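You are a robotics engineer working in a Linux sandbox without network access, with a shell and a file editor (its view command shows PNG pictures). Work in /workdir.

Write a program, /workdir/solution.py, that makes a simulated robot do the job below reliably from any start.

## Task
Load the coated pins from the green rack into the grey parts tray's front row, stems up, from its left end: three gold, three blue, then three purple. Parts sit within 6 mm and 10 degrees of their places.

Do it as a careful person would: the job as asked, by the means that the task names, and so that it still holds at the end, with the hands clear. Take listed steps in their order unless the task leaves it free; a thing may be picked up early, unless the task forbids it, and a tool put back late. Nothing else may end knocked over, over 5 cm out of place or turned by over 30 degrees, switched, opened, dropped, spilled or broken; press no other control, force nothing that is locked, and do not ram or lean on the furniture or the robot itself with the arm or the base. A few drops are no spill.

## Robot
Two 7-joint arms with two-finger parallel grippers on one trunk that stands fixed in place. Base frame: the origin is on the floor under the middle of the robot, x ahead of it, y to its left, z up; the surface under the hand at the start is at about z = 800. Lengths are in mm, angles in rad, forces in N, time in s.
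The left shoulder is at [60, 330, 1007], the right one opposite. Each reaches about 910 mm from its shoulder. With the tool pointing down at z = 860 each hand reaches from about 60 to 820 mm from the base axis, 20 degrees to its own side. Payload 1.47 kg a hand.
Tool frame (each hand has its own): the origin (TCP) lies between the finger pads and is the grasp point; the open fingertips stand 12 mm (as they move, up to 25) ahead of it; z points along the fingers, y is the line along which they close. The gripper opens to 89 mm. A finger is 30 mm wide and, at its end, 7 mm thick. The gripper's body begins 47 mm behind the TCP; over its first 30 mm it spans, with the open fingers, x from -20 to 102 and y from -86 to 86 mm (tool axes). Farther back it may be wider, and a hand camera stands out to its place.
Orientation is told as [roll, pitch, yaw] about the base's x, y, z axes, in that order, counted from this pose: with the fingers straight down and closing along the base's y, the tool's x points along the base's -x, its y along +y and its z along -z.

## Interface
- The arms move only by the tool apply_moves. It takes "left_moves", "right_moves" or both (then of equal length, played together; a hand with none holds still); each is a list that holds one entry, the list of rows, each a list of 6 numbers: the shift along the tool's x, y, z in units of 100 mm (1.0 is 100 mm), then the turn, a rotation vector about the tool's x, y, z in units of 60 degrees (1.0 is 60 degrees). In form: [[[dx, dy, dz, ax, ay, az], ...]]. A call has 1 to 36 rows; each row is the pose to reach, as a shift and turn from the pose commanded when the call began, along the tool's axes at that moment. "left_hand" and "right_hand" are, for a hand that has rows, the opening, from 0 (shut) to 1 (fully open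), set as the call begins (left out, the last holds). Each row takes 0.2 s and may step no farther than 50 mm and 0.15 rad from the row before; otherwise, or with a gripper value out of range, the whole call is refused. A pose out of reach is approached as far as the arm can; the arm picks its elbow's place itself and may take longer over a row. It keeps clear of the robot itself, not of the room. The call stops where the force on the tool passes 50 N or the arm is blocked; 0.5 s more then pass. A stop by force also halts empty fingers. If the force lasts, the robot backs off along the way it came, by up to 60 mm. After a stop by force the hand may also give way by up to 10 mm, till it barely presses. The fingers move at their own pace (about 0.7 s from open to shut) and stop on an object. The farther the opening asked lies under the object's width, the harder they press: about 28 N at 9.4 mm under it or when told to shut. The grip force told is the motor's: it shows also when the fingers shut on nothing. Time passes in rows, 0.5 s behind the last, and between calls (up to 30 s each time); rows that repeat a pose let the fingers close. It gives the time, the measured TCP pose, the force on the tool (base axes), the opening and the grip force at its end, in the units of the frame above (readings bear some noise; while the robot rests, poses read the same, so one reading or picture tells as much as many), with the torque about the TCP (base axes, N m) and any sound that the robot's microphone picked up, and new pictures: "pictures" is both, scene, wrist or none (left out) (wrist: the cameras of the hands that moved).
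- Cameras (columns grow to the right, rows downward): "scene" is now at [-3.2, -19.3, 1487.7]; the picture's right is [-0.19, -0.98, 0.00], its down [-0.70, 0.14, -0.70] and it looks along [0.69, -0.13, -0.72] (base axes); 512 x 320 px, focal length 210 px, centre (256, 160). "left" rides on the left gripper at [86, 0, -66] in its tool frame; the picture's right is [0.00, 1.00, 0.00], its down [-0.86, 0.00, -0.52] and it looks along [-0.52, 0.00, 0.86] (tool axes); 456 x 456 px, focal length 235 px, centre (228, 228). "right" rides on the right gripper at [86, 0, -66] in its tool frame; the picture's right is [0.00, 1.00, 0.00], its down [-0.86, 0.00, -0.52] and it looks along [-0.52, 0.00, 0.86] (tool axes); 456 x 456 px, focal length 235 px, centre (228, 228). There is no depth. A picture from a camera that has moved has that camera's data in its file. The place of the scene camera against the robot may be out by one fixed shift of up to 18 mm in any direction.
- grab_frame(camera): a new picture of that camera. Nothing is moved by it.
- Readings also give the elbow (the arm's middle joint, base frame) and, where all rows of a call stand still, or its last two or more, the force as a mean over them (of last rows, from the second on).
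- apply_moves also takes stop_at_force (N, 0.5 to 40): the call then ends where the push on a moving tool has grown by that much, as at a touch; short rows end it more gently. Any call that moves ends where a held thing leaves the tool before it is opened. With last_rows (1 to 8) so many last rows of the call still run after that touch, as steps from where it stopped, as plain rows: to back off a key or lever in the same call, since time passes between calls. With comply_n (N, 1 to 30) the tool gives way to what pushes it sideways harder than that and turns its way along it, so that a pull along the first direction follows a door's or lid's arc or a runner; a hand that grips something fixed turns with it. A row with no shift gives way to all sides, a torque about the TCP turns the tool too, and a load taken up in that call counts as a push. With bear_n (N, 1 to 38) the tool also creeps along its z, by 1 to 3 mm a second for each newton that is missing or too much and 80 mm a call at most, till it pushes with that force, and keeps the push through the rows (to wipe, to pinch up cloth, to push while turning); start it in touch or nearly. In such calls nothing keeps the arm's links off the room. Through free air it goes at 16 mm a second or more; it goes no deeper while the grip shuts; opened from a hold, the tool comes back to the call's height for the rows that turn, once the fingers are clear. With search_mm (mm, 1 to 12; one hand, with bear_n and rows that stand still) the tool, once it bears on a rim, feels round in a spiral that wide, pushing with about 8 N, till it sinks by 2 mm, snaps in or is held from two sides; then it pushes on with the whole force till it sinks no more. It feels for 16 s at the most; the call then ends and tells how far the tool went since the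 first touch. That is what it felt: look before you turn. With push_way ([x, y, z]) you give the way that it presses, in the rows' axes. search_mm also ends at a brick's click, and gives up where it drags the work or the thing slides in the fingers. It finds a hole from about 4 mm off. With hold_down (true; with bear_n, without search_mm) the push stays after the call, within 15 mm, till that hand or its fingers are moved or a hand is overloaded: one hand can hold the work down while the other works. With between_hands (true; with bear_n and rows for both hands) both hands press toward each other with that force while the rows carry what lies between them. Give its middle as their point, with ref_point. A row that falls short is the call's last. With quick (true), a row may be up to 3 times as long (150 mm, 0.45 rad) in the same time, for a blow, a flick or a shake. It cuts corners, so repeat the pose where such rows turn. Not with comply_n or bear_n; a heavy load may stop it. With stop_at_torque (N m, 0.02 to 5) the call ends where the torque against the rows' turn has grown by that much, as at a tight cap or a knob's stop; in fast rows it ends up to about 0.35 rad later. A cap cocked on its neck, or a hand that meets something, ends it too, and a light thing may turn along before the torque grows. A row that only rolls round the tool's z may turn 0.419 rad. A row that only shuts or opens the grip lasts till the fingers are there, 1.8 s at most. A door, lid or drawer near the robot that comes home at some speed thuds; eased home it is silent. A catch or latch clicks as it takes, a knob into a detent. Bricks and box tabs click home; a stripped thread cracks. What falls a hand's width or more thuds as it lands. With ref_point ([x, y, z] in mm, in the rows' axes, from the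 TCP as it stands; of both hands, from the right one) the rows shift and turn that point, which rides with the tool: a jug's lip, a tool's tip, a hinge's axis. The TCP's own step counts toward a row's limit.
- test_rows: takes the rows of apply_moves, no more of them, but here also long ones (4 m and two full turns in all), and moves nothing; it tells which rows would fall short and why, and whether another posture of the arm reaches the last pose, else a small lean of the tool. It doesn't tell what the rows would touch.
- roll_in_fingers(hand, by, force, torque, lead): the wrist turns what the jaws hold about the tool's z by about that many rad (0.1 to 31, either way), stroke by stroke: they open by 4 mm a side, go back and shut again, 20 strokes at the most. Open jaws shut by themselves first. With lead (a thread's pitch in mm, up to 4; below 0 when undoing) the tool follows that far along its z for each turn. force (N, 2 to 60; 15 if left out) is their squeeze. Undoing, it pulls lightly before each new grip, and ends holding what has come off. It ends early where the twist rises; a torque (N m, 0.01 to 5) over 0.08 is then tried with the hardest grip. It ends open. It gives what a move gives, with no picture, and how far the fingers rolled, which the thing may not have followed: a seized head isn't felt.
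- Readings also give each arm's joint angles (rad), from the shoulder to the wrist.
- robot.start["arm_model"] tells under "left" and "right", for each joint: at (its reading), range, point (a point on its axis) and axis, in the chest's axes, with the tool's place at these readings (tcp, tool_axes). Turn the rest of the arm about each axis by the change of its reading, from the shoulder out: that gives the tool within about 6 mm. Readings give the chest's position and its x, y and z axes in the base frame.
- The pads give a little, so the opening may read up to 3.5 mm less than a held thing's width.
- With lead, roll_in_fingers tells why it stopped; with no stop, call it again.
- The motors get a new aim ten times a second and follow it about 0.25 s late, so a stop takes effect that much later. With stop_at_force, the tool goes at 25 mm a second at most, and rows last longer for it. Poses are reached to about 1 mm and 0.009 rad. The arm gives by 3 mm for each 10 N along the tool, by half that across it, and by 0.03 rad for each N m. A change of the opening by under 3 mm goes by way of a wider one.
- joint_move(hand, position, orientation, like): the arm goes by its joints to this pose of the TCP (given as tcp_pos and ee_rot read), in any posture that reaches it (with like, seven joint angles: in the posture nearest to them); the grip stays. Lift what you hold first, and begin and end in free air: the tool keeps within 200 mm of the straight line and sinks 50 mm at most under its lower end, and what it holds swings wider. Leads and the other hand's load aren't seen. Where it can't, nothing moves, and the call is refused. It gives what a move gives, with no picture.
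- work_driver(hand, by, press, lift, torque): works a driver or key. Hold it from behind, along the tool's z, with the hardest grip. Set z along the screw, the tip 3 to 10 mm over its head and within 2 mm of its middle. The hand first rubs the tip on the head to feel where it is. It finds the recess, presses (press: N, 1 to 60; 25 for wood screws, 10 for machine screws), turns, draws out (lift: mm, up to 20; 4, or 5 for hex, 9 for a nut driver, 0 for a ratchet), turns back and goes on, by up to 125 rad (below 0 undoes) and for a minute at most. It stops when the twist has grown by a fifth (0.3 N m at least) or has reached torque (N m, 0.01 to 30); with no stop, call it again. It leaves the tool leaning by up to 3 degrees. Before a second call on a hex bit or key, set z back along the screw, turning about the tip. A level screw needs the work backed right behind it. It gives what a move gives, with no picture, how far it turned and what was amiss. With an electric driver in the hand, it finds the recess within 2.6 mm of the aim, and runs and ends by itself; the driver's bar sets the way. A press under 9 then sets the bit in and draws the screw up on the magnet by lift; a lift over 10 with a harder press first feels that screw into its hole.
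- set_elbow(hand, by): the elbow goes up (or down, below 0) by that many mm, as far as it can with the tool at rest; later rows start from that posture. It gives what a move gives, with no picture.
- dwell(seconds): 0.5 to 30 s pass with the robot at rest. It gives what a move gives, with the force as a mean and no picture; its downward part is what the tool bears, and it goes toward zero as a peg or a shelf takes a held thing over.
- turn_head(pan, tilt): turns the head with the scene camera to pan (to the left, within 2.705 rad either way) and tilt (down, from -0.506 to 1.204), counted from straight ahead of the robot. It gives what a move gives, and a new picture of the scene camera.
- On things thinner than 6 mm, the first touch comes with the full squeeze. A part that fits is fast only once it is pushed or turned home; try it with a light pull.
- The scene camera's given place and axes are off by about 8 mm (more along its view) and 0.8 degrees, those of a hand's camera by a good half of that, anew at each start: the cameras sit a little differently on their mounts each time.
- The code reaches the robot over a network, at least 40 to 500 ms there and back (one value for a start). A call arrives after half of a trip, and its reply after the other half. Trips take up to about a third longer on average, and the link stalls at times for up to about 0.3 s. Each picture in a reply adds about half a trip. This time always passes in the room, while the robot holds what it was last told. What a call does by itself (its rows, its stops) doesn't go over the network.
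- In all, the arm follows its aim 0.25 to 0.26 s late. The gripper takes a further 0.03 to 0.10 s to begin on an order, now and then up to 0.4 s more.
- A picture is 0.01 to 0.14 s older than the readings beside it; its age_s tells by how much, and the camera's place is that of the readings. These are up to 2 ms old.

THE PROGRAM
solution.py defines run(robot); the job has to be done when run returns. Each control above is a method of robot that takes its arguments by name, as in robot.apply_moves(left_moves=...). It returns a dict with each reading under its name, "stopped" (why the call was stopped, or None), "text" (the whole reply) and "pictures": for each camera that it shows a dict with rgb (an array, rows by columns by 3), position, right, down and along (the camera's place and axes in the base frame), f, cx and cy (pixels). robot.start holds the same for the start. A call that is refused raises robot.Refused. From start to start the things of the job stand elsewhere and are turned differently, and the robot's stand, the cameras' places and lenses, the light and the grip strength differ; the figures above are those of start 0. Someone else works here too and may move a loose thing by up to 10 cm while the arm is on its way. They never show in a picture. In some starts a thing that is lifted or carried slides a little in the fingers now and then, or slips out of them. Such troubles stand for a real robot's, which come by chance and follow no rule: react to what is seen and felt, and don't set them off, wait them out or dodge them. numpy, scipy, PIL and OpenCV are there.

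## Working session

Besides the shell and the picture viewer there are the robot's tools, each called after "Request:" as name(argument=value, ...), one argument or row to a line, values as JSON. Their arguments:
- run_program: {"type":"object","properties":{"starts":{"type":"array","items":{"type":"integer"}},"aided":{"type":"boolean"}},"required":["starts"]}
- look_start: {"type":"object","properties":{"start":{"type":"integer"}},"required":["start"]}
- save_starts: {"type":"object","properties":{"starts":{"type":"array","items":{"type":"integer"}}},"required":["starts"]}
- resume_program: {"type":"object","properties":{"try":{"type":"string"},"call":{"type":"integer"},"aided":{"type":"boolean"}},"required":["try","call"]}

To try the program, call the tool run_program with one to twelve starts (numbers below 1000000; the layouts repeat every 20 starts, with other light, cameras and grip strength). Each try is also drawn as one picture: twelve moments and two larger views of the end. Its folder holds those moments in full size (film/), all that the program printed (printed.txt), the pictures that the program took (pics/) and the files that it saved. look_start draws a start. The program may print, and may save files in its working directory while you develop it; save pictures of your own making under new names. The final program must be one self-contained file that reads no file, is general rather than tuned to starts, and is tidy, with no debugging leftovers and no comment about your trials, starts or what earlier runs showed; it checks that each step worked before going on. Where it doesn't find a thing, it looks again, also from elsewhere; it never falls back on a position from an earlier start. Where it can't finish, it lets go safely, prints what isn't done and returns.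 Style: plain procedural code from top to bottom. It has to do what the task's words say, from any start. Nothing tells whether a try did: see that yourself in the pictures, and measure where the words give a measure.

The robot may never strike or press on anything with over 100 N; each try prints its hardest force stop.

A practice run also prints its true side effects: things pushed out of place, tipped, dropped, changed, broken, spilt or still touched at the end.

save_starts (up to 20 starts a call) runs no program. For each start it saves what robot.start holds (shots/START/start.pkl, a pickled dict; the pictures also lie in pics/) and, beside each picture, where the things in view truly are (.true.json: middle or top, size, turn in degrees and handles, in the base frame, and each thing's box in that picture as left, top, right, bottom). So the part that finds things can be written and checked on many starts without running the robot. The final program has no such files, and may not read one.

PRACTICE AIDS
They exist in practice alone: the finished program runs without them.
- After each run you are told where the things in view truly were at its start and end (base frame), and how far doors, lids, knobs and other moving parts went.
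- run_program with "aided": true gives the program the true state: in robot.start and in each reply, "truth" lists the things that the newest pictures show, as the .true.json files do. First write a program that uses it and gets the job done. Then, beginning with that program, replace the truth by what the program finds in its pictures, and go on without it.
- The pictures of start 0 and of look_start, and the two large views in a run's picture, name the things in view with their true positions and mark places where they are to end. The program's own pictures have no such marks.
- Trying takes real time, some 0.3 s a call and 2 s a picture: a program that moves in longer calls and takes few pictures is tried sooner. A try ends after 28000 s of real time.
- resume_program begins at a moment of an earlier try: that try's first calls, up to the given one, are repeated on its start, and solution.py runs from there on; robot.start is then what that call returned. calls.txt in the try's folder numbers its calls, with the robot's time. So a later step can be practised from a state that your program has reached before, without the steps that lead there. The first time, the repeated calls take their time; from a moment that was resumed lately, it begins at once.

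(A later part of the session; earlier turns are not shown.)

View /workdir/m_scene.png

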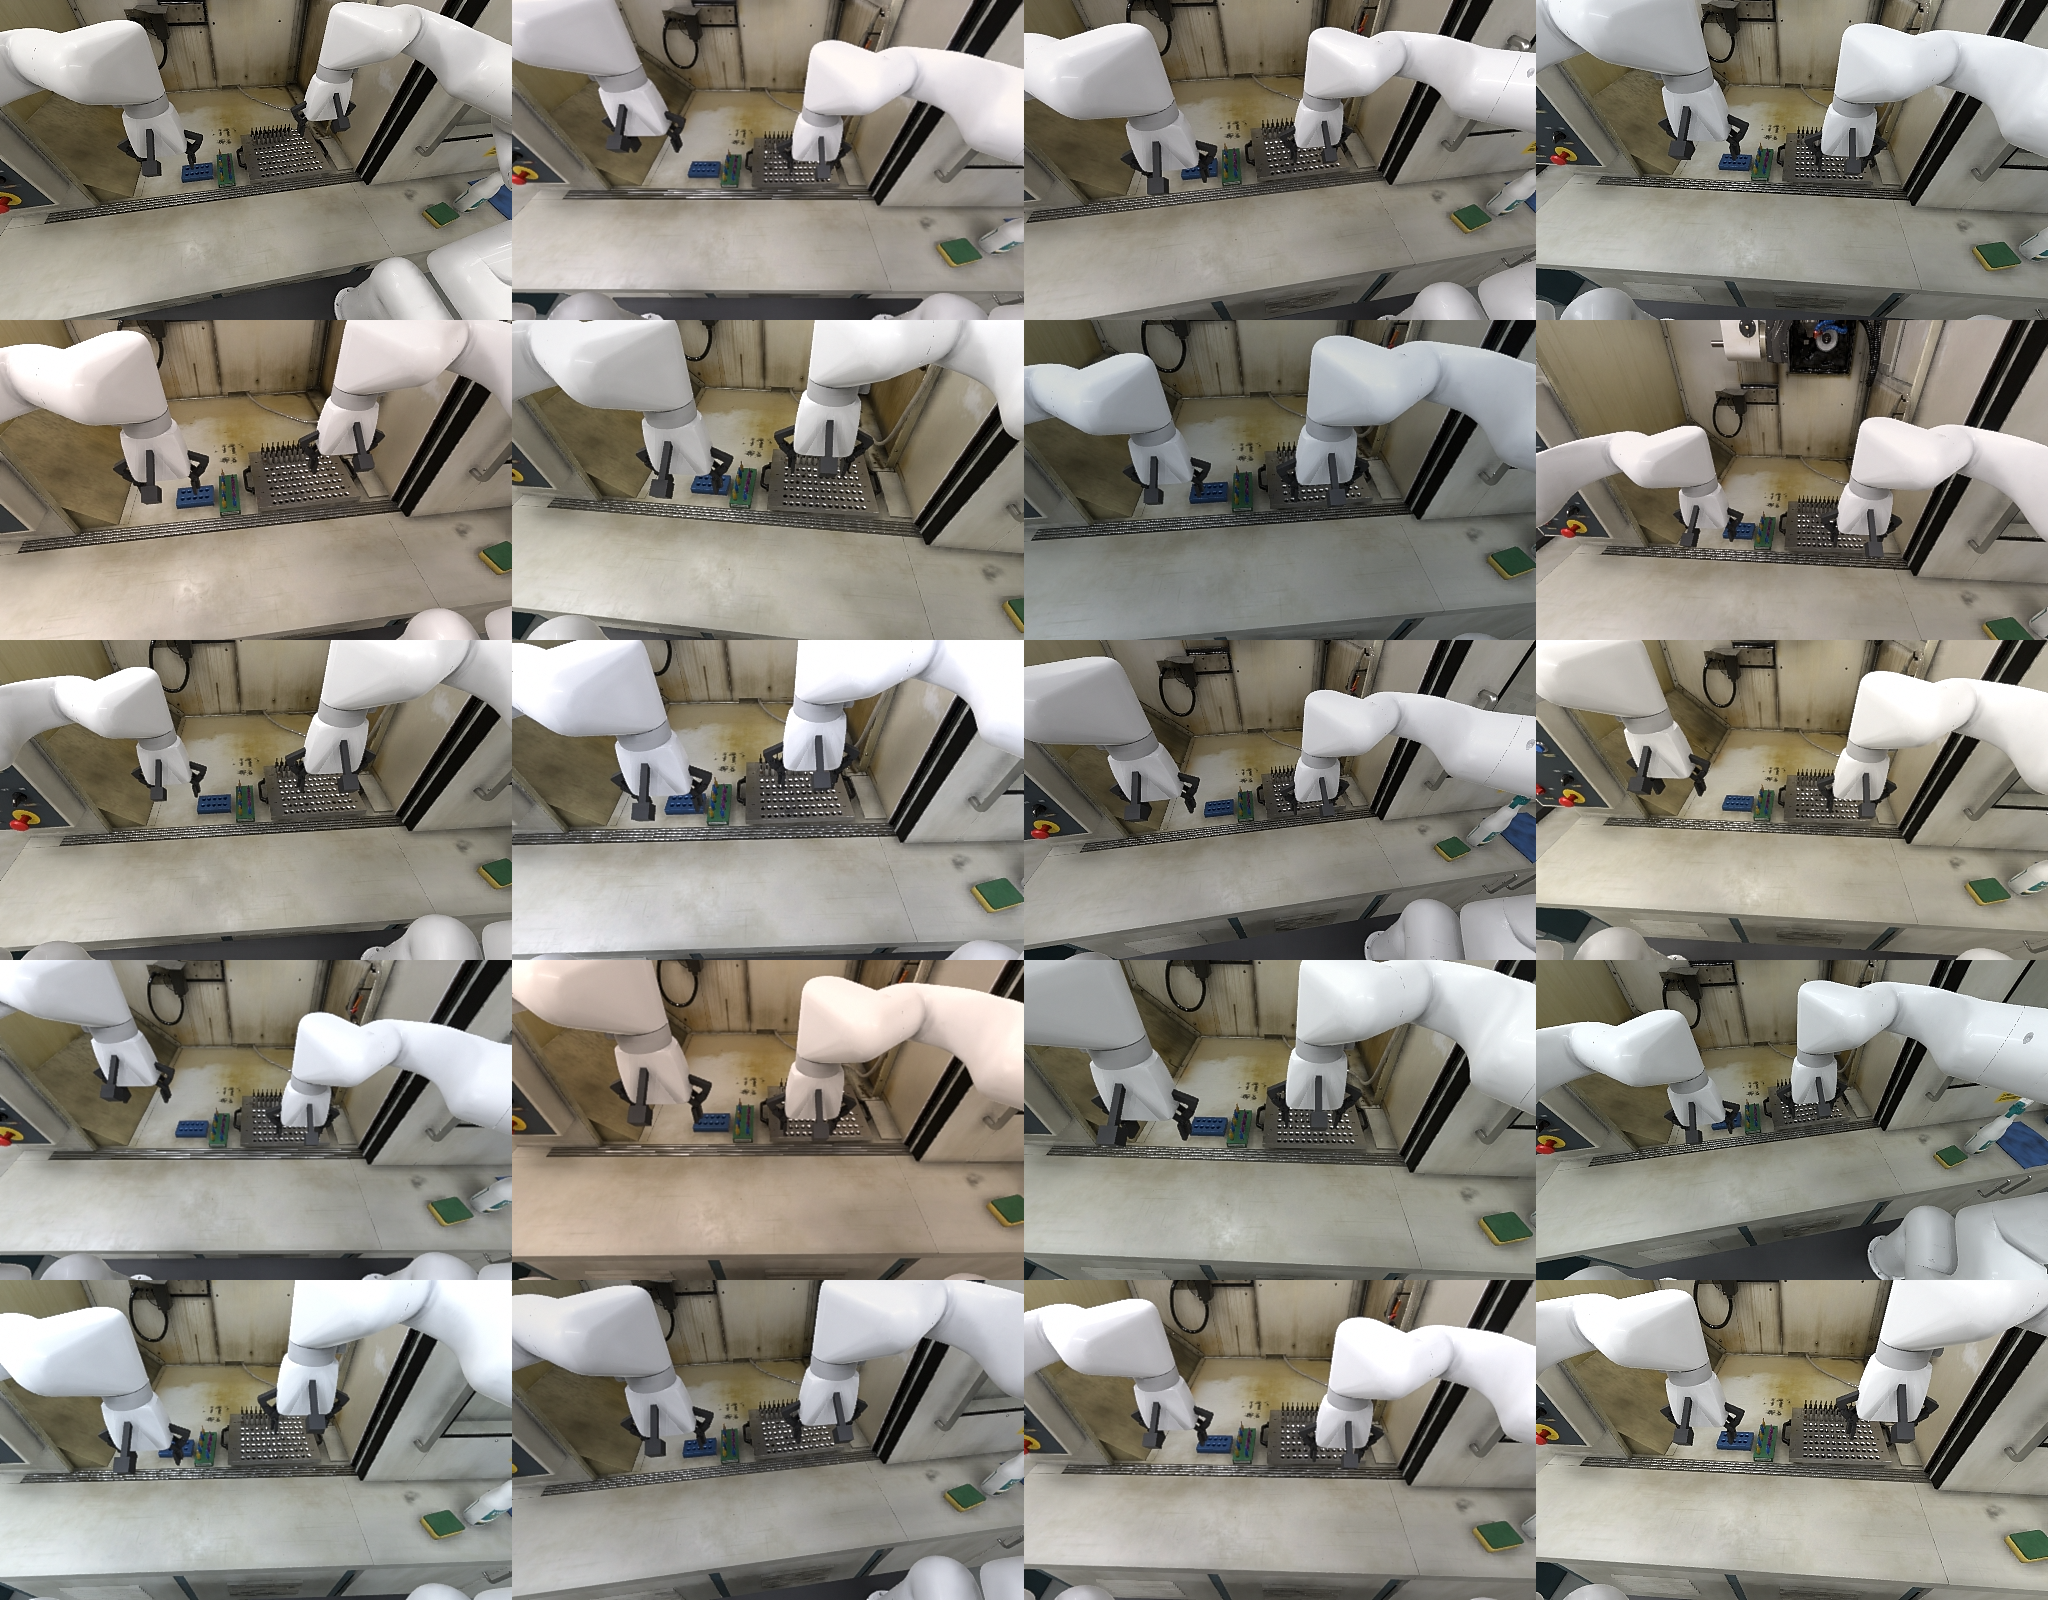

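```bash
cd /workdir; cat > solution.py <<'E'
import numpy as np, pickle
from scipy.spatial.transform import Rotation as Rot
from PIL import Image
R0=np.diag([-1.,1,-1])
def rot(rpy): return Rot.from_euler('xyz',rpy).as_matrix()@R0
def run(robot):
    st=robot.start
    cmd={h:(np.array(st[h+'_tcp_pos']),rot(st[h+'_ee_rot'])) for h in ('left','right')}
    def rows(h,p,R):
        p0,Ra=cmd[h]
        d=Ra.T@(np.array(p)-p0); rv=Rot.from_matrix(Ra.T@R).as_rotvec()
        n=max(1,int(np.ceil(max(np.linalg.norm(d)/35,np.linalg.norm(rv)/0.12))))
        return [list(d*(i+1)/n/100)+list(rv*(i+1)/n/(np.pi/3)) for i in range(n)]
    log=[]
    def go(h,p,rpy=(0,0,0),pic='wrist',**k):
        R=rot(rpy); r=rows(h,p,R); r+= [r[-1]]*2
        a=robot.apply_moves(**{h+'_moves':[r]},pictures=pic,**k)
        cmd[h]=(np.array(p,float),R)
        print(h,p,rpy,'->',a[h+'_tcp_pos'],a[h+'_ee_rot'],a['stopped'],a[h+'_elbow'],a[h+'_opening'])
        log.append(a)
        return a
    T=st['truth']
    print(str(T)[:600])
    go('left',[350,350,1120],pic='none')
    go('right',[560,-256,1000],pic='both')
    go('right',[560,-200,940])
    go('right',[600,-200,920])
    go('right',[600,-200,920],(0,0.5,0))
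    go('right',[600,0,960],(0,0.5,0))
    go('right',[600,0,920],(0,0,0))
    go('right',[520,0,920],(0,0,0))
    go('right',[520,0,900],(0,-0.4,0))
    go('right',[600,0,940],(0,0,0))
    go('right',[612,0,920],(0,0,0.8),pic='both')
    go('right',[612,0,920],(0,0,0),right_hand=0.3)
    go('right',[612,0,920],(0,0,0),right_hand=0.0,pic='both')
    pickle.dump(log,open('log.pkl','wb'))
E
```

```text
(no output)
```

Request:
run_program(
  starts=[0],
  aided=true,
)

```text
start 0: the program ran to its end; ended at 25 s after 13 calls; force stops 0; side effects: none; picture: runs/003_start0/film.png
truly, at the start (base frame, mm): coated pin middle [612.0, 21.0, 840.0], turned -90.0 degrees; coated pin middle [544.0, 21.0, 840.0], turned -90.0 degrees; coated pin middle [680.0, 21.0, 840.0], turned -90.0 degrees; coated pin middle [578.0, 21.0, 840.0], turned -90.0 degrees; coated pin middle [646.0, 21.0, 840.0], turned -90.0 degrees; coated pin middle [544.0, -13.0, 840.0], turned -90.0 degrees; coated pin middle [578.0, -13.0, 840.0], turned -90.0 degrees; coated pin middle [646.0, -13.0, 840.0], turned -90.0 degrees; coated pin middle [612.0, -13.0, 840.0], turned -90.0 degrees; parts tray middle [660.0, -256.0, 820.0], turned -89.0 degrees; pin rack middle [615.0, 120.0, 812.0], turned -90.0 degrees; steel pin middle [724.0, -260.0, 855.0], turned -171.0 degrees; steel pin middle [724.0, -281.0, 855.0], turned -134.0 degrees; steel pin middle [723.0, -240.0, 855.0], turned 152.0 degrees; steel pin middle [723.0, -220.0, 855.0], turned 115.0 degrees; steel pin middle [723.0, -199.0, 855.0], turned 78.0 degrees
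truly, at the end (base frame, mm): coated pin middle [612.0, 21.0, 840.0], turned -90.0 degrees; coated pin middle [544.0, 21.0, 840.0], turned -90.0 degrees; coated pin middle [680.0, 21.0, 840.0], turned -90.0 degrees; coated pin middle [578.0, 21.0, 840.0], turned -90.0 degrees; coated pin middle [646.0, 21.0, 840.0], turned -90.0 degrees; coated pin middle [544.0, -13.0, 840.0], turned -90.0 degrees; coated pin middle [578.0, -13.0, 840.0], turned -90.0 degrees; coated pin middle [646.0, -13.0, 840.0], turned -90.0 degrees; coated pin middle [612.0, -13.0, 840.0], turned -90.0 degrees; scorched pin middle [722.0, -138.0, 855.0], turned -33.0 degrees; steel pin middle [723.0, -199.0, 855.0], turned 78.0 degrees; parts tray middle [660.0, -256.0, 820.0], turned -89.0 degrees; steel pin middle [723.0, -220.0, 855.0], turned 115.0 degrees; steel pin middle [753.0, -138.0, 855.0], turned -43.0 degrees; steel pin middle [723.0, -240.0, 855.0], turned 152.0 degrees; infeed rack middle [612.0, 4.0, 812.0], turned -90.0 degrees
[{'name': 'coated pin', 'centre': [612.0, 21.0, 840.0], 'size': [12.0, 12.0, 65.0], 'yaw': -90.0, 'tilt': 0, 'foot_top_z': [808.0, 873.0]}, {'name': 'coated pin', 'centre': [544.0, 21.0, 840.0], 'size': [12.0, 12.0, 65.0], 'yaw': -90.0, 'tilt': 0, 'foot_top_z': [808.0, 873.0]}, {'name': 'coated pin', 'centre': [680.0, 21.0, 840.0], 'size': [12.0, 12.0, 65.0], 'yaw': -90.0, 'tilt': 0, 'foot_top_z': [808.0, 873.0]}, {'name': 'coated pin', 'centre': [578.0, 21.0, 840.0], 'size': [12.0, 12.0, 65.0], 'yaw': -90.0, 'tilt': 0, 'foot_top_z': [808.0, 873.0]}, {'name': 'coated pin', 'centre': [646.0, 21
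left [350, 350, 1120] (0, 0, 0) -> [349.9, 349.9, 1120.0] [0.0, 0.0, 0.0] None [-45.0, 459.0, 1255.6] 88.6
right [560, -256, 1000] (0, 0, 0) -> [560.2, -255.8, 999.7] [0.0, 0.0, 0.0] None [185.4, -457.6, 1244.7] 88.6
right [560, -200, 940] (0, 0, 0) -> [559.9, -200.5, 939.3] [0.0, 0.0, -0.002] None [216.8, -446.8, 1232.1] 88.6
right [600, -200, 920] (0, 0, 0) -> [599.5, -199.9, 918.6] [0.0, 0.0, -0.002] None [251.7, -436.5, 1209.7] 88.6
right [600, -200, 920] (0, 0.5, 0) -> [600.0, -199.9, 919.3] [-0.002, 0.501, 0.0] None [334.1, -353.0, 1125.8] 88.6
right [600, 0, 960] (0, 0.5, 0) -> [599.1, -138.9, 931.9] [0.002, 0.497, 0.006] None [342.5, -298.4, 1091.6] 88.6
right [600, 0, 920] (0, 0, 0) -> [598.6, -139.8, 892.1] [0.0, 0.0, 0.002] None [313.7, -453.1, 1106.1] 88.6
right [520, 0, 920] (0, 0, 0) -> [518.5, -139.3, 891.6] [0.0, 0.0, 0.0] None [280.8, -496.2, 1117.0] 88.6
right [520, 0, 900] (0, -0.4, 0) -> [518.4, -138.9, 871.3] [-0.004, -0.405, -0.002] None [251.7, -524.9, 1124.6] 88.6
right [600, 0, 940] (0, 0, 0) -> [599.6, -139.4, 910.7] [0.002, 0.0, 0.0] None [310.1, -449.6, 1118.1] 88.6
right [612, 0, 920] (0, 0, 0.8) -> [610.5, -139.5, 891.8] [-0.002, -0.007, 0.799] None [316.6, -448.1, 1093.7] 88.6
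right [612, 0, 920] (0, 0, 0) -> [610.2, -139.0, 892.2] [0.0, -0.002, 0.003] None [314.8, -446.8, 1105.1] 26.8
right [612, 0, 920] (0, 0, 0) -> [610.2, -139.0, 892.1] [0.0, -0.002, 0.005] None [314.8, -446.8, 1105.1] 0.0
```

```bash
cd /workdir; ls runs/003_start0 runs/003_start0/pics; cat runs/003_start0/calls.txt | cut -c1-300; cat > mont.py <<'E'
import sys,numpy as np,cv2
def mont(files,out,cols=3,scale=1.0):
    ims=[cv2.imread(f) if isinstance(f,str) else f for f in files]
    ims=[cv2.resize(i,None,fx=scale,fy=scale,interpolation=cv2.INTER_CUBIC) for i in ims]
    h=max(i.shape[0] for i in ims); w=max(i.shape[1] for i in ims)
    rows=(len(ims)+cols-1)//cols
    M=np.zeros((rows*h,cols*w,3),np.uint8)
    for k,i in enumerate(ims):
        M[k//cols*h:k//cols*h+i.shape[0],k%cols*w:k%cols*w+i.shape[1]]=i
        if isinstance(files[k],str): cv2.putText(M,files[k].split('/')[-1],(k%cols*w+4,k//cols*h+14),0,0.45,(0,255,255),1)
    cv2.imwrite(out,M)
if __name__=='__main__':
    mont(sys.argv[4:],sys.argv[1],int(sys.argv[2]),float(sys.argv[3]))
E
python3 mont.py m.png 4 1 runs/003_start0/pics/*right.png; python3 -c "
import pickle
l=pickle.load(open('runs/003_start0/log.pkl','rb'))
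print(l[5]['text']); print(l[5].keys())"
```

```text
runs/003_start0:
calls.txt
film
film.png
log.pkl
pics
printed.txt
solution.py

runs/003_start0/pics:
000_left.json
000_left.png
000_right.json
000_right.png
000_scene.json
000_scene.png
002_right.json
002_right.png
002_scene.json
002_scene.png
003_right.json
003_right.png
004_right.json
004_right.png
005_right.json
005_right.png
007_right.json
007_right.png
008_right.json
008_right.png
009_right.json
009_right.png
010_right.json
010_right.png
012_right.json
012_right.png
013_right.json
013_right.png
013_scene.json
013_scene.png
014_right.json
014_right.png
015_right.json
015_right.png
015_scene.json
015_scene.png
1 2.4 s apply_moves
2 4.5 s apply_moves
3 6.2 s apply_moves
4 7.6 s apply_moves
5 9.6 s apply_moves
6 10.9 s apply_moves
7 12.9 s apply_moves
8 14.7 s apply_moves
9 16.5 s apply_moves
10 18.3 s apply_moves
11 20.7 s apply_moves
12 23.1 s apply_moves
13 24.7 s apply_moves
time_s: 10.9
left_tcp_pos: [349.7, 350.2, 1119.8]
left_ee_rot: [0.0, 0.0, 0.0]
left_wrist_force: [0.2, 0.7, 0.0]
left_moment: [0.0, -0.01, 0.02]
left_opening: 88.6
left_gripper_force: 0.0
left_joint angles: [0.737, -0.74, -0.487, 2.131, -0.323, 1.684, -2.815]
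left_elbow: [-45.0, 459.0, 1255.6]
right_tcp_pos: [599.1, -138.9, 931.9]
right_ee_rot: [0.002, 0.497, 0.006]
right_wrist_force: [0.6, -0.1, -0.4]
right_moment: [-0.01, 0.0, 0.01]
right_opening: 88.6
right_gripper_force: 0.0
right_joint angles: [3.061, -1.255, -1.689, 0.632, -0.977, 2.164, -2.466]
right_elbow: [342.5, -298.4, 1091.6]
right hand out of reach, approached as far as the arm can: row 2 (row 2: joint 1 at its end (1 is at the shoulder); short by 6.0 mm and 0.0 rad)
right joints allow a turn about the tool's z of: [5.411, -0.524]
chest position: [-0.1, -0.1, 1006.8]
chest axes: [[1.0, 0.0, 0.0], [0.0, 1.0, 0.0], [0.0, 0.0, 1.0]]
head pan, tilt: [-0.192, 0.798]
dict_keys(['stopped', 'text', 'time_s', 'left_tcp_pos', 'left_ee_rot', 'left_wrist_force', 'left_moment', 'left_opening', 'left_gripper_force', 'left_joint angles', 'left_elbow', 'right_tcp_pos', 'right_ee_rot', 'right_wrist_force', 'right_moment', 'right_opening', 'right_gripper_force', 'right_joint angles', 'right_elbow', 'right hand out of reach, approached as far as the arm can', "right joints allow a turn about the tool's z of", 'chest position', 'chest axes', 'head pan, tilt', 'truth', 'pictures'])
```

View /workdir/m.png

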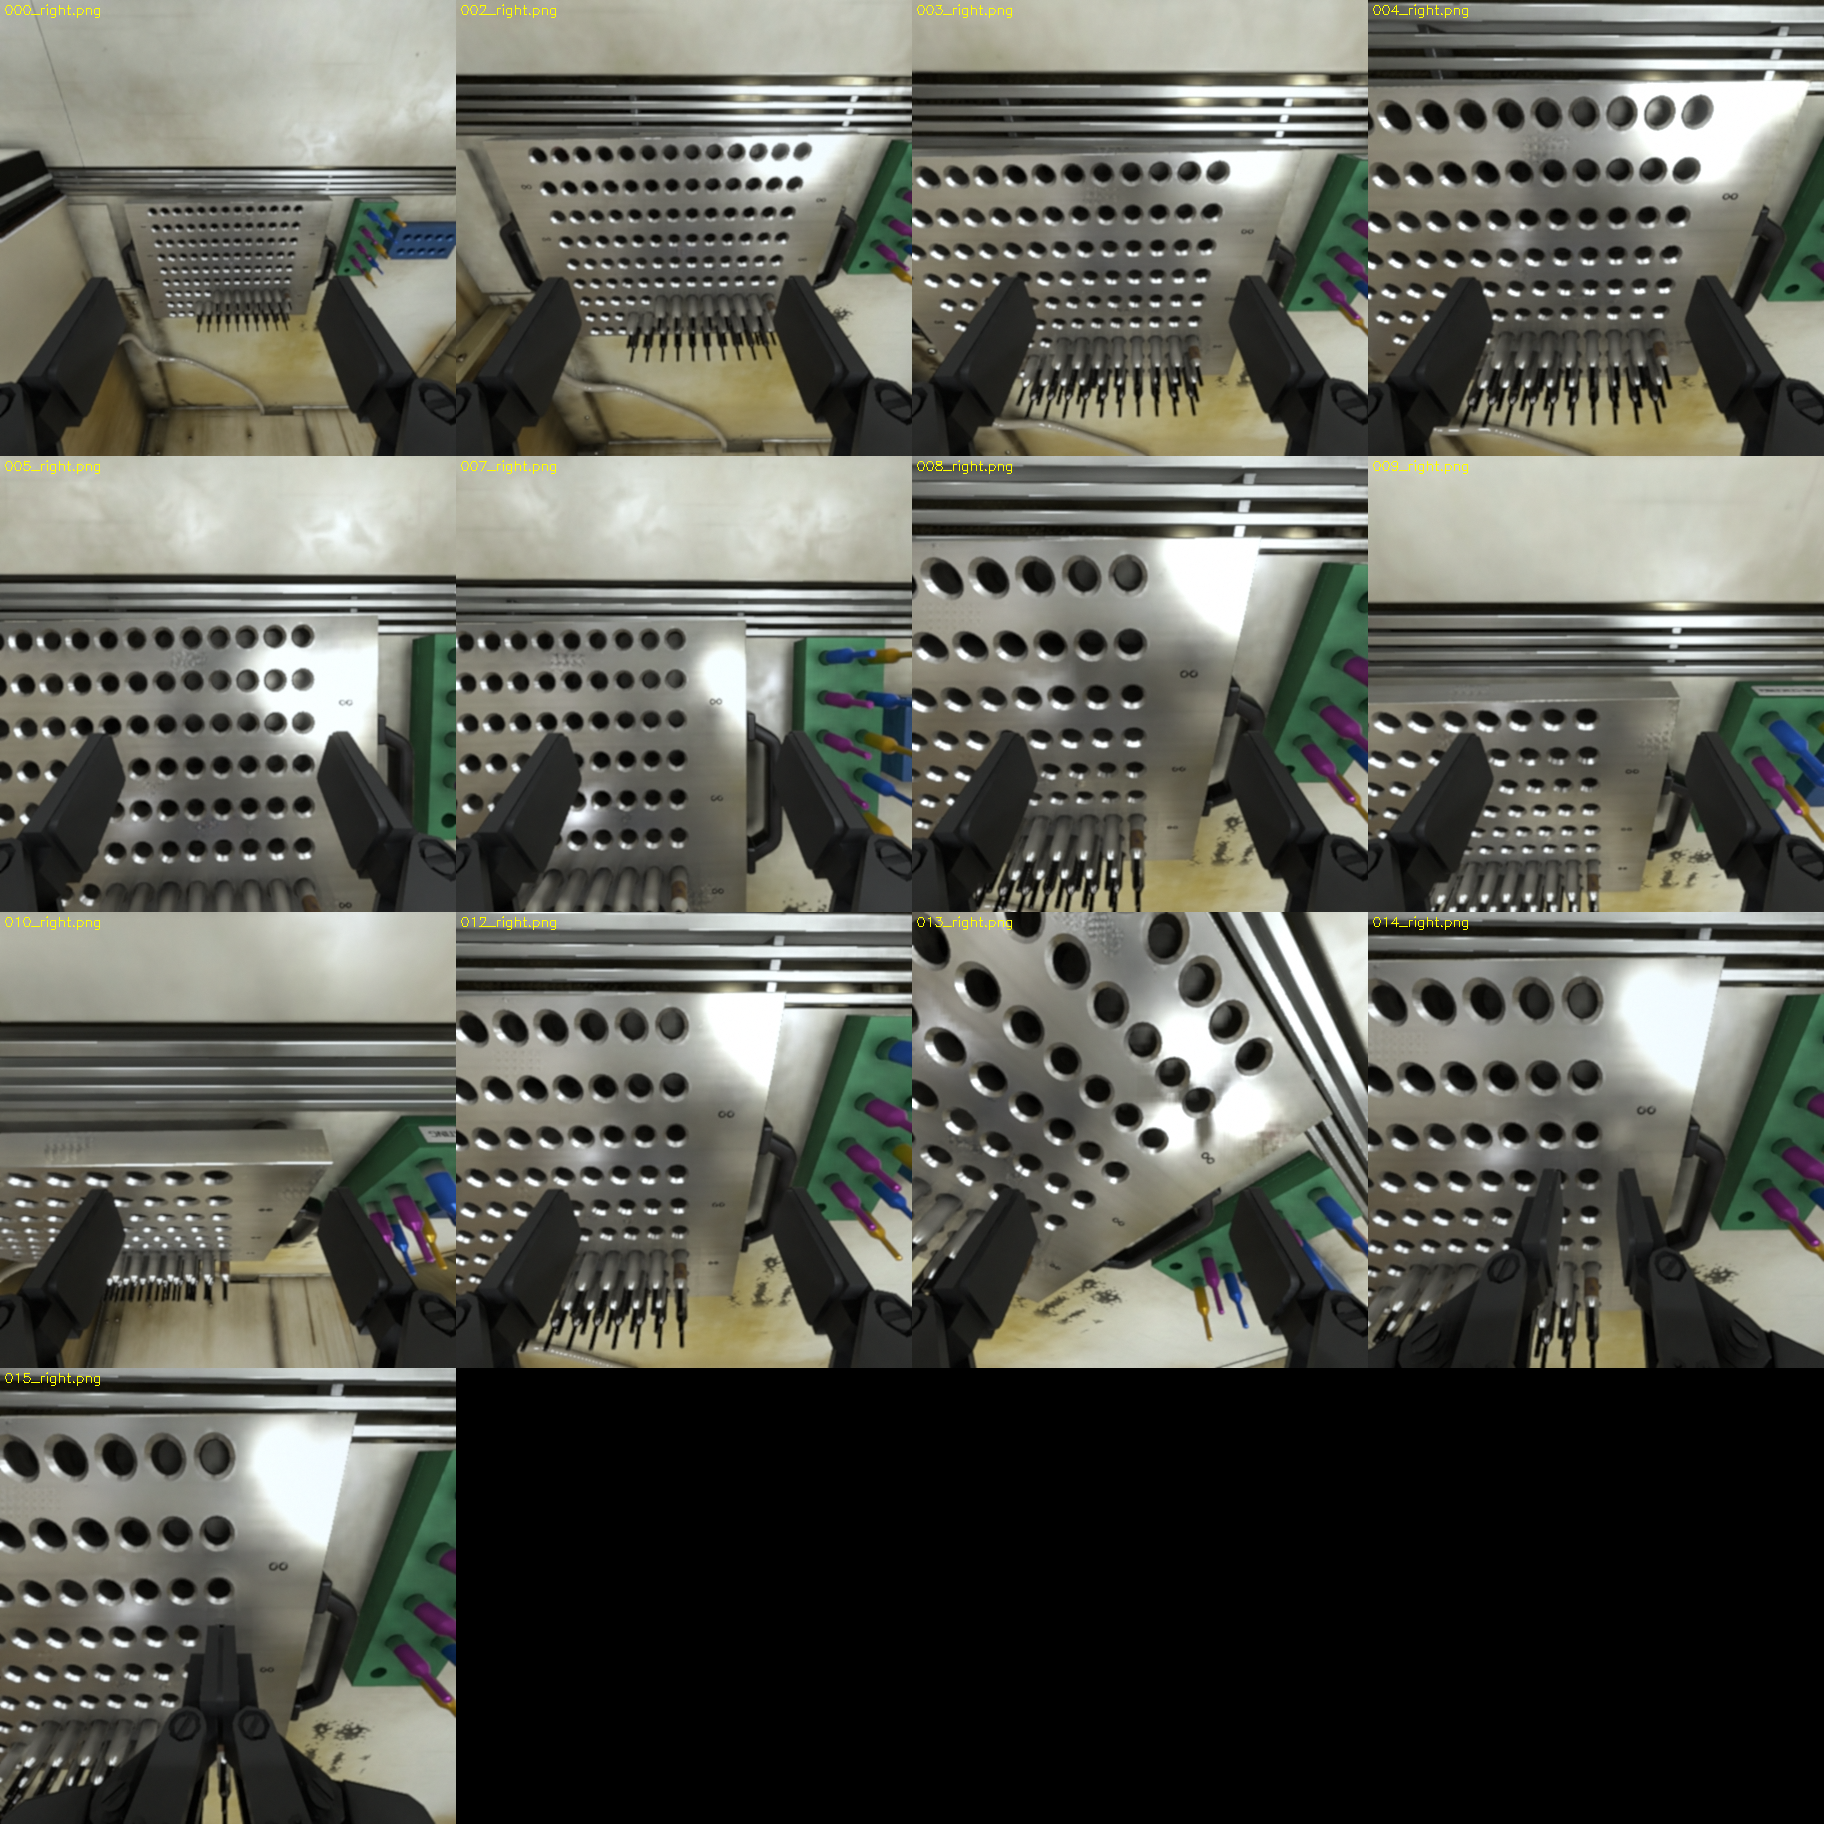

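View /workdir/runs/003_start0/film.png

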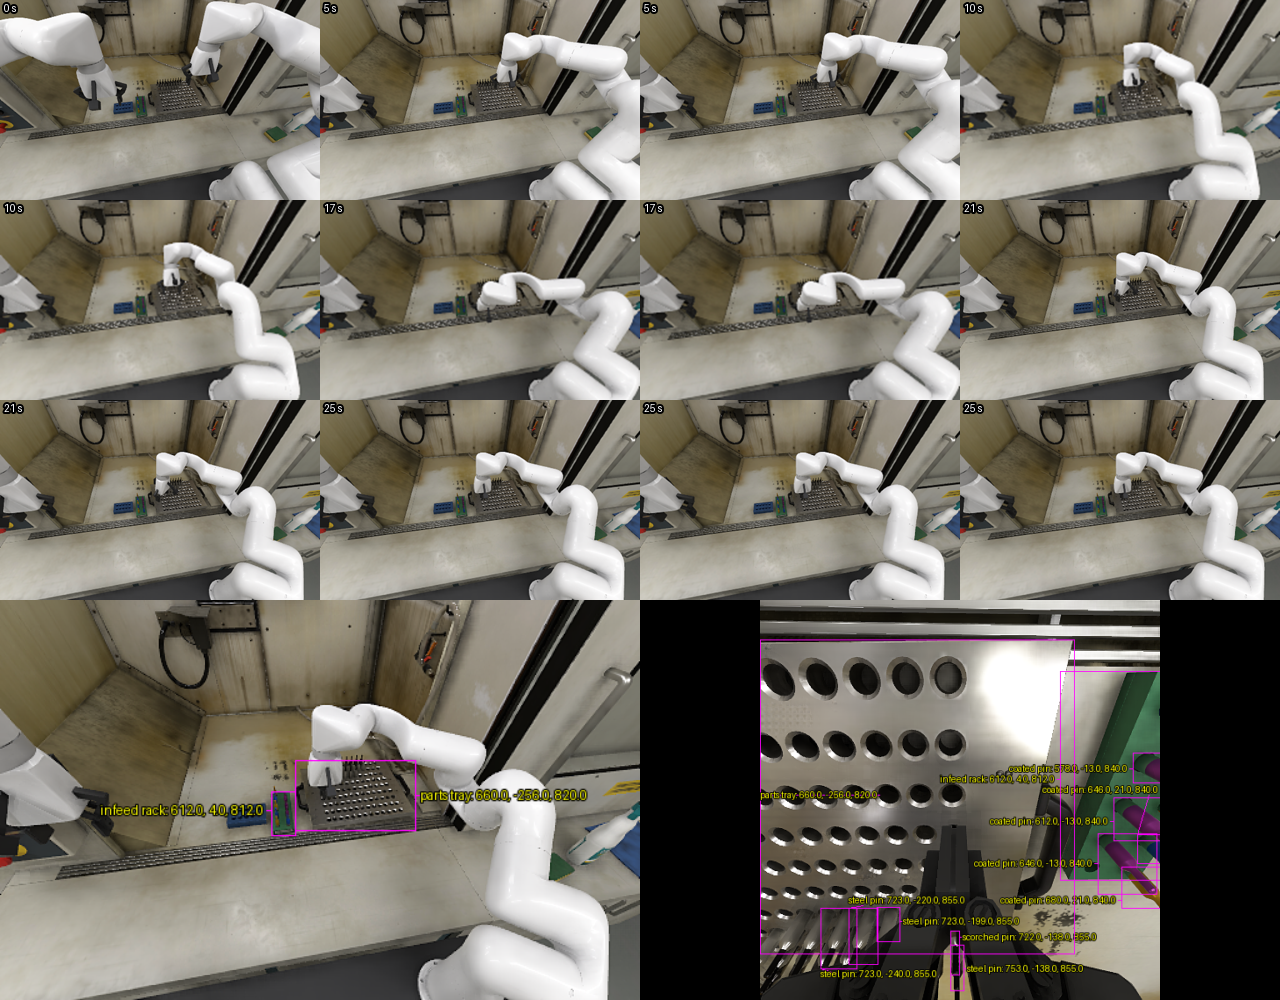

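```bash
cd /workdir; cat > dev.py <<'E'
import numpy as np, cv2, json, pickle
from mont import mont
def load(base):
    d=json.load(open(base+'.json'))
    p={k:(np.array(v) if isinstance(v,list) else v) for k,v in d.items()}
    p['rgb']=cv2.imread(base+'.png')[:,:,::-1].copy()
    return p
def proj(p,P):
    d=np.asarray(P,float)-p['position']
    z=d@p['along']
    return np.stack([p['cx']+p['f']*(d@p['right'])/z,p['cy']+p['f']*(d@p['down'])/z],-1)
def rect(p,x0,x1,y0,y1,z,s=3):
    xs=np.arange(x1,x0,-1/s); ys=np.arange(y1,y0,-1/s)
    X,Y=np.meshgrid(xs,ys,indexing='ij')
    uv=proj(p,np.stack([X,Y,np.full_like(X,z)],-1)).astype(np.float32)-0.5
    return cv2.remap(p['rgb'],uv[...,0],uv[...,1],cv2.INTER_CUBIC)
E
python3 - <<'E'
from dev import *
ims=[rect(load(f'runs/003_start0/pics/{n}_right'),500,810,-440,-40,840,2.2)[:,:,::-1].copy() for n in ['002','003','005','012']]
mont(ims,'m.png',2)
ims=[]
for s in range(20):
    p=load(f'shots/{s}/pics/000_left')
    t=[t for t in json.load(open(f'shots/{s}/pics/000_left.true.json'))['things']+json.load(open(f'shots/{s}/pics/000_scene.true.json'))['things']+json.load(open(f'shots/{s}/pics/000_right.true.json'))['things'] if t['name']=='coated pin']
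    c=np.mean([q['centre'] for q in t],0)
    ims.append(rect(p,c[0]-110,c[0]+130,c[1]-70,c[1]+70,840,1.4)[:,:,::-1].copy())
mont(ims,'m2.png',10)
E
```

```text
(no output)
```

View /workdir/m.png

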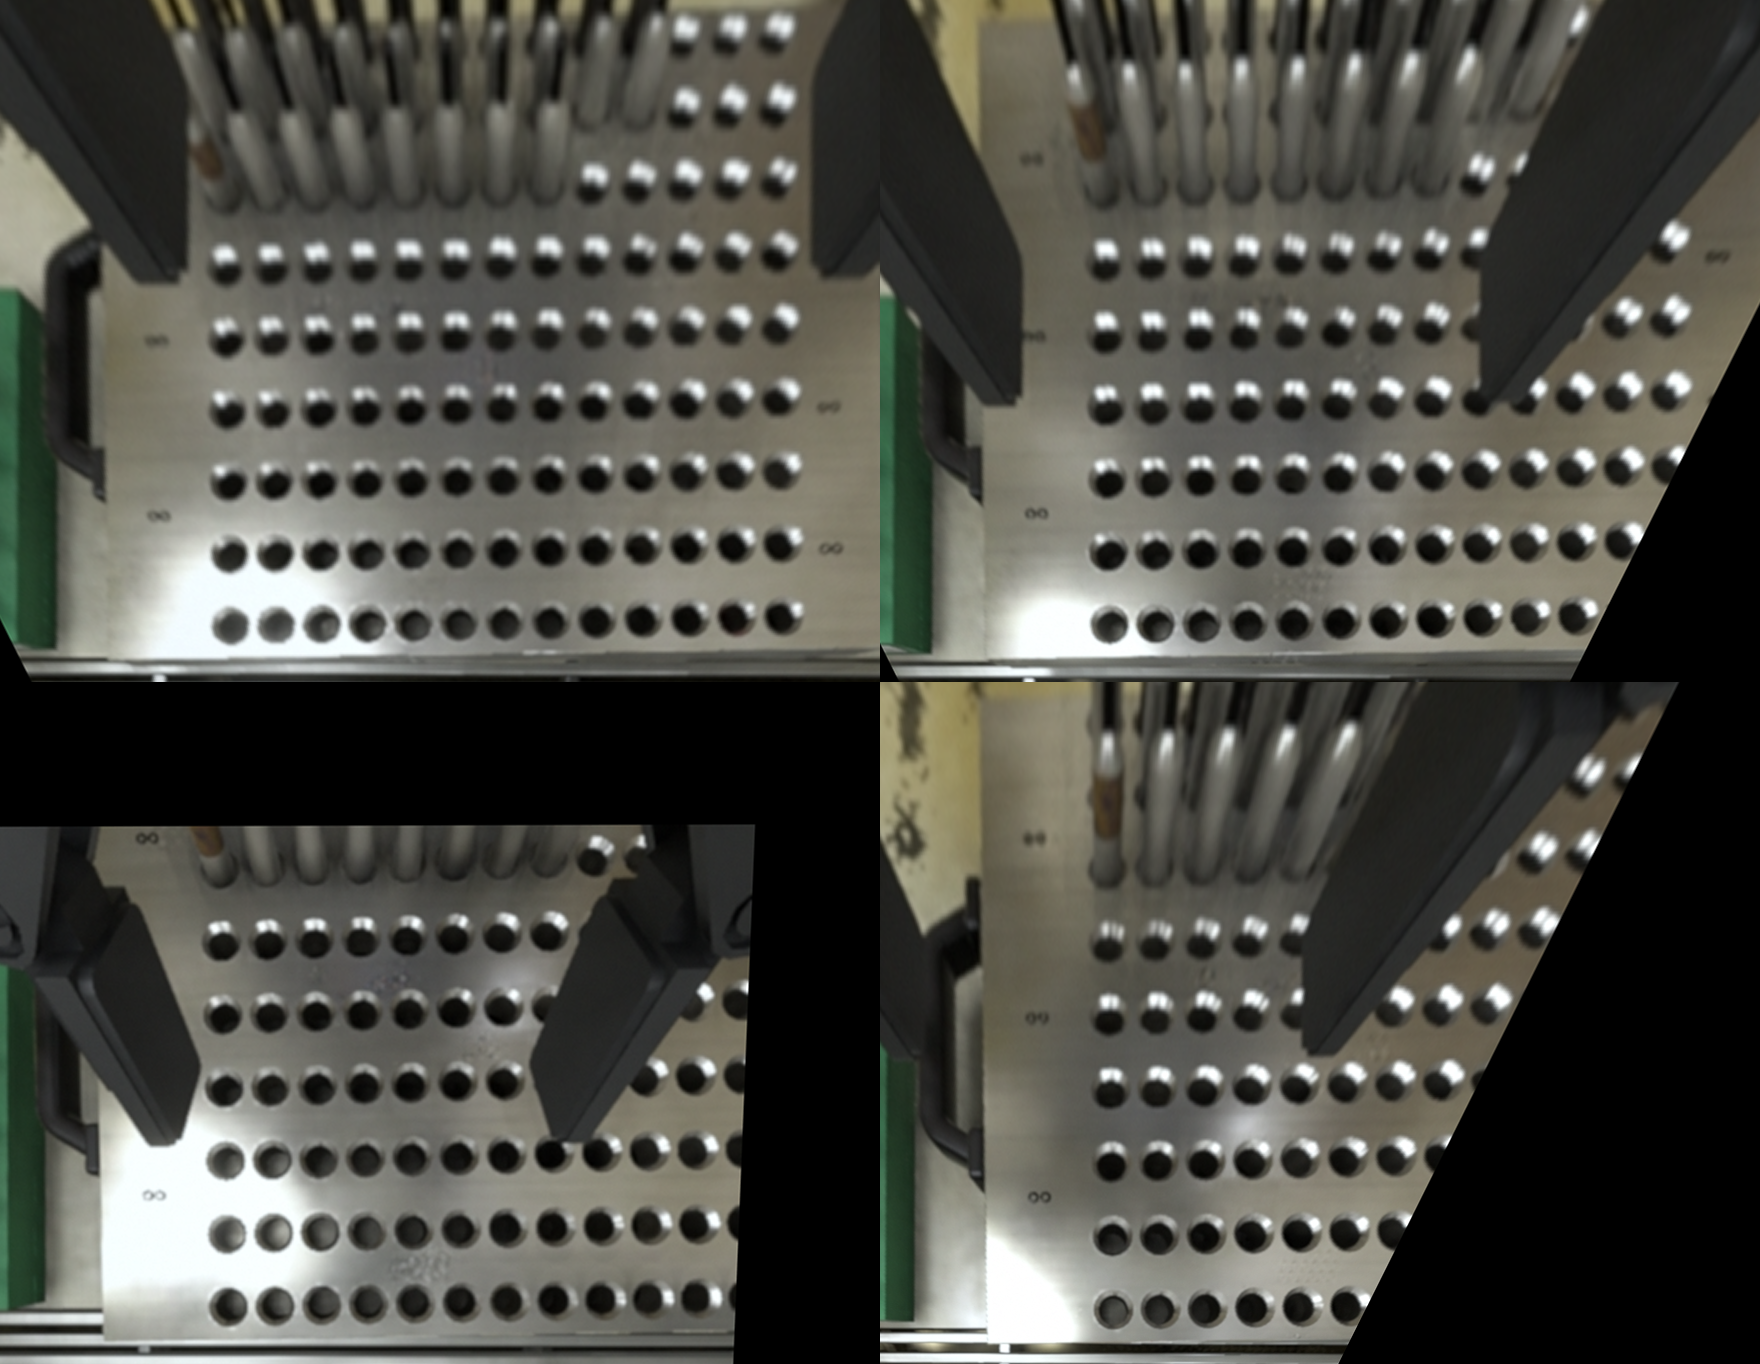

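View /workdir/m2.png

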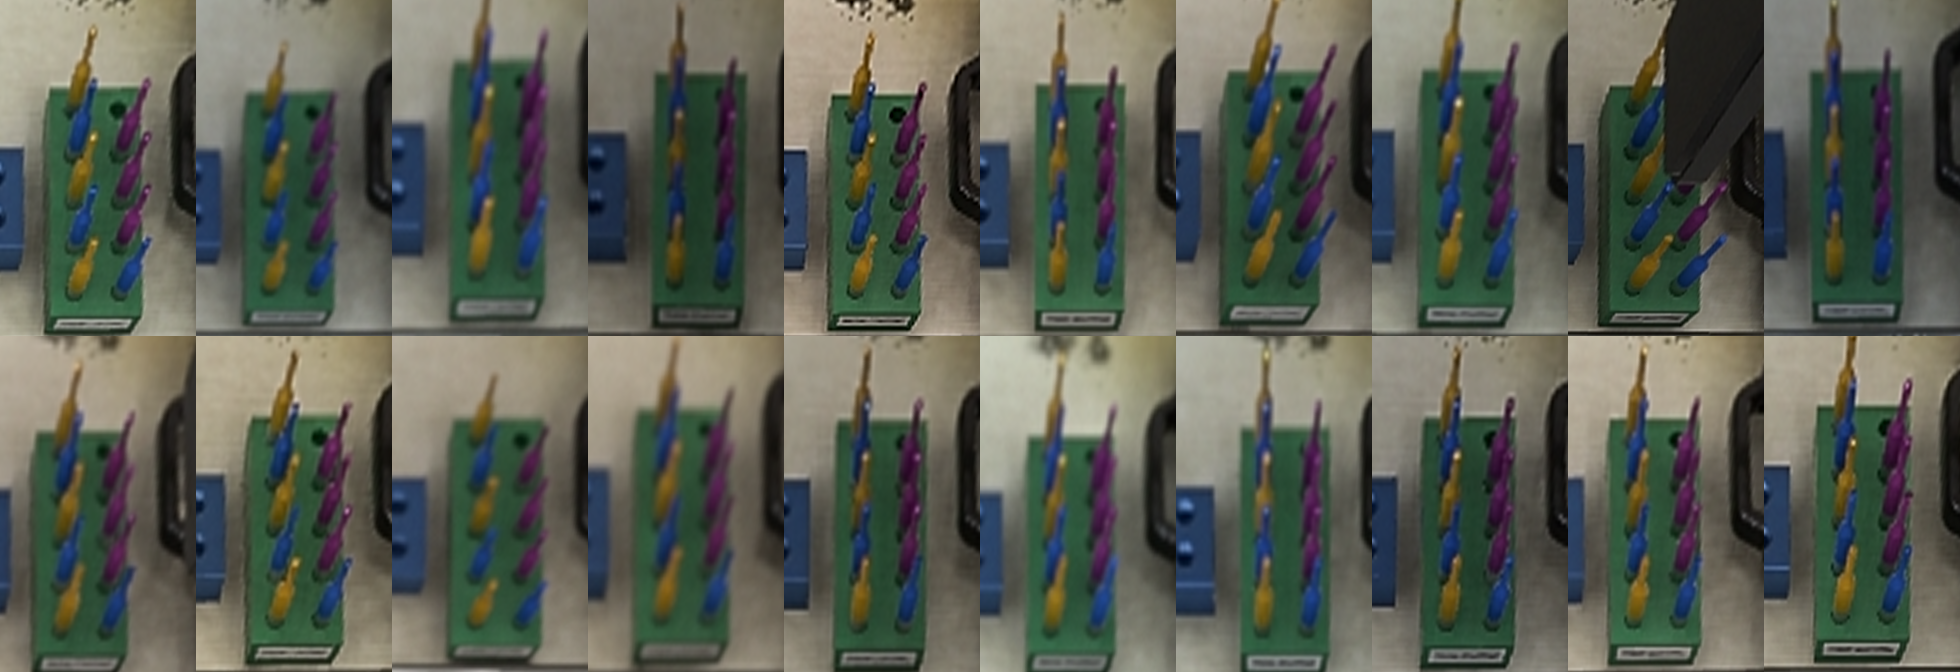

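```bash
cd /workdir; cat > lib0.py <<'E'
import numpy as np, pickle
from scipy.spatial.transform import Rotation as Rot
R0=np.diag([-1.,1,-1])
def rot(rpy): return Rot.from_euler('xyz',rpy).as_matrix()@R0
def ori(yaw,lean=0):
    return Rot.from_euler('z',yaw,degrees=True).as_matrix()@Rot.from_euler('y',-lean,degrees=True).as_matrix()@R0
S={}
log=[]
def note(a):
    S['last']=a
    log.append({k:v for k,v in a.items()})
    return a
def pose(h):
    a=S['last']; return np.array(a[h+'_tcp_pos']),rot(a[h+'_ee_rot'])
def rows(h,p,R,step=35):
    p0,Ra=pose(h)
    d=Ra.T@(np.array(p)-p0); rv=Rot.from_matrix(Ra.T@R).as_rotvec()
    n=max(1,int(np.ceil(max(np.linalg.norm(d)/step,np.linalg.norm(rv)/0.12))))
    return [list(d*(i+1)/n/100)+list(rv*(i+1)/n/(np.pi/3)) for i in range(n)]
def go(h,p,R,pic='wrist',step=35,hold=2,**k):
    r=rows(h,p,R,step); r+= [r[-1]]*hold
    a=note(S['robot'].apply_moves(**{h+'_moves':[r]},pictures=pic,**k))
    print(len(log),h,np.round(p,1),'->',a[h+'_tcp_pos'],a[h+'_ee_rot'],a['stopped'],'F',a[h+'_wrist_force'],'el',a[h+'_elbow'],'op',a[h+'_opening'],a[h+'_gripper_force'],a[h+'_joint angles'],[(k,v) for k,v in a.items() if 'reach' in k or 'sound' in k])
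    return a
E
cat lib0.py > solution.py; cat >> solution.py <<'E'
def run(robot):
    S['robot']=robot; S['last']=robot.start
    go('right',[330,-330,1120],ori(0),pic='none')
    go('left',[330,330,1120],ori(0),pic='none')
    for pt in [(0,0.3),(0.7,0.3),(-0.7,0.3),(0,-0.2)]:
        note(robot.turn_head(pan=pt[0],tilt=pt[1]))
    note(robot.turn_head(pan=0.1,tilt=0.8))
    go('left',[520,170,980],ori(0))
    go('left',[560,155,940],ori(0))
    go('left',[500,171,900],ori(0,30))
    go('left',[490,171,880],ori(0,50))
    go('left',[520,200,930],ori(-45,20))
    go('left',[612,220,930],ori(-90,0))
    go('left',[612,220,910],ori(-90,30),pic='both')
    go('left',[544,171,930],ori(-90,0),left_hand=0.3)
    go('left',[544,171,870],ori(-90,0),stop_at_force=5)
    go('left',[544,171,870],ori(-90,0),left_hand=0.0,hold=4,pic='both')
    go('left',[544,171,930],ori(-90,0))
    go('left',[536,12,930],ori(-90,0),pic='both')
    go('left',[536,12,910],ori(-90,0))
    go('left',[536,12,880],ori(-90,0),stop_at_force=5)
    print(robot.test_rows(left_moves=[rows('left',[536,-300,900],ori(-90,20))])['text'])
    pickle.dump(log,open('log.pkl','wb'))
E
```

```text
(no output)
```

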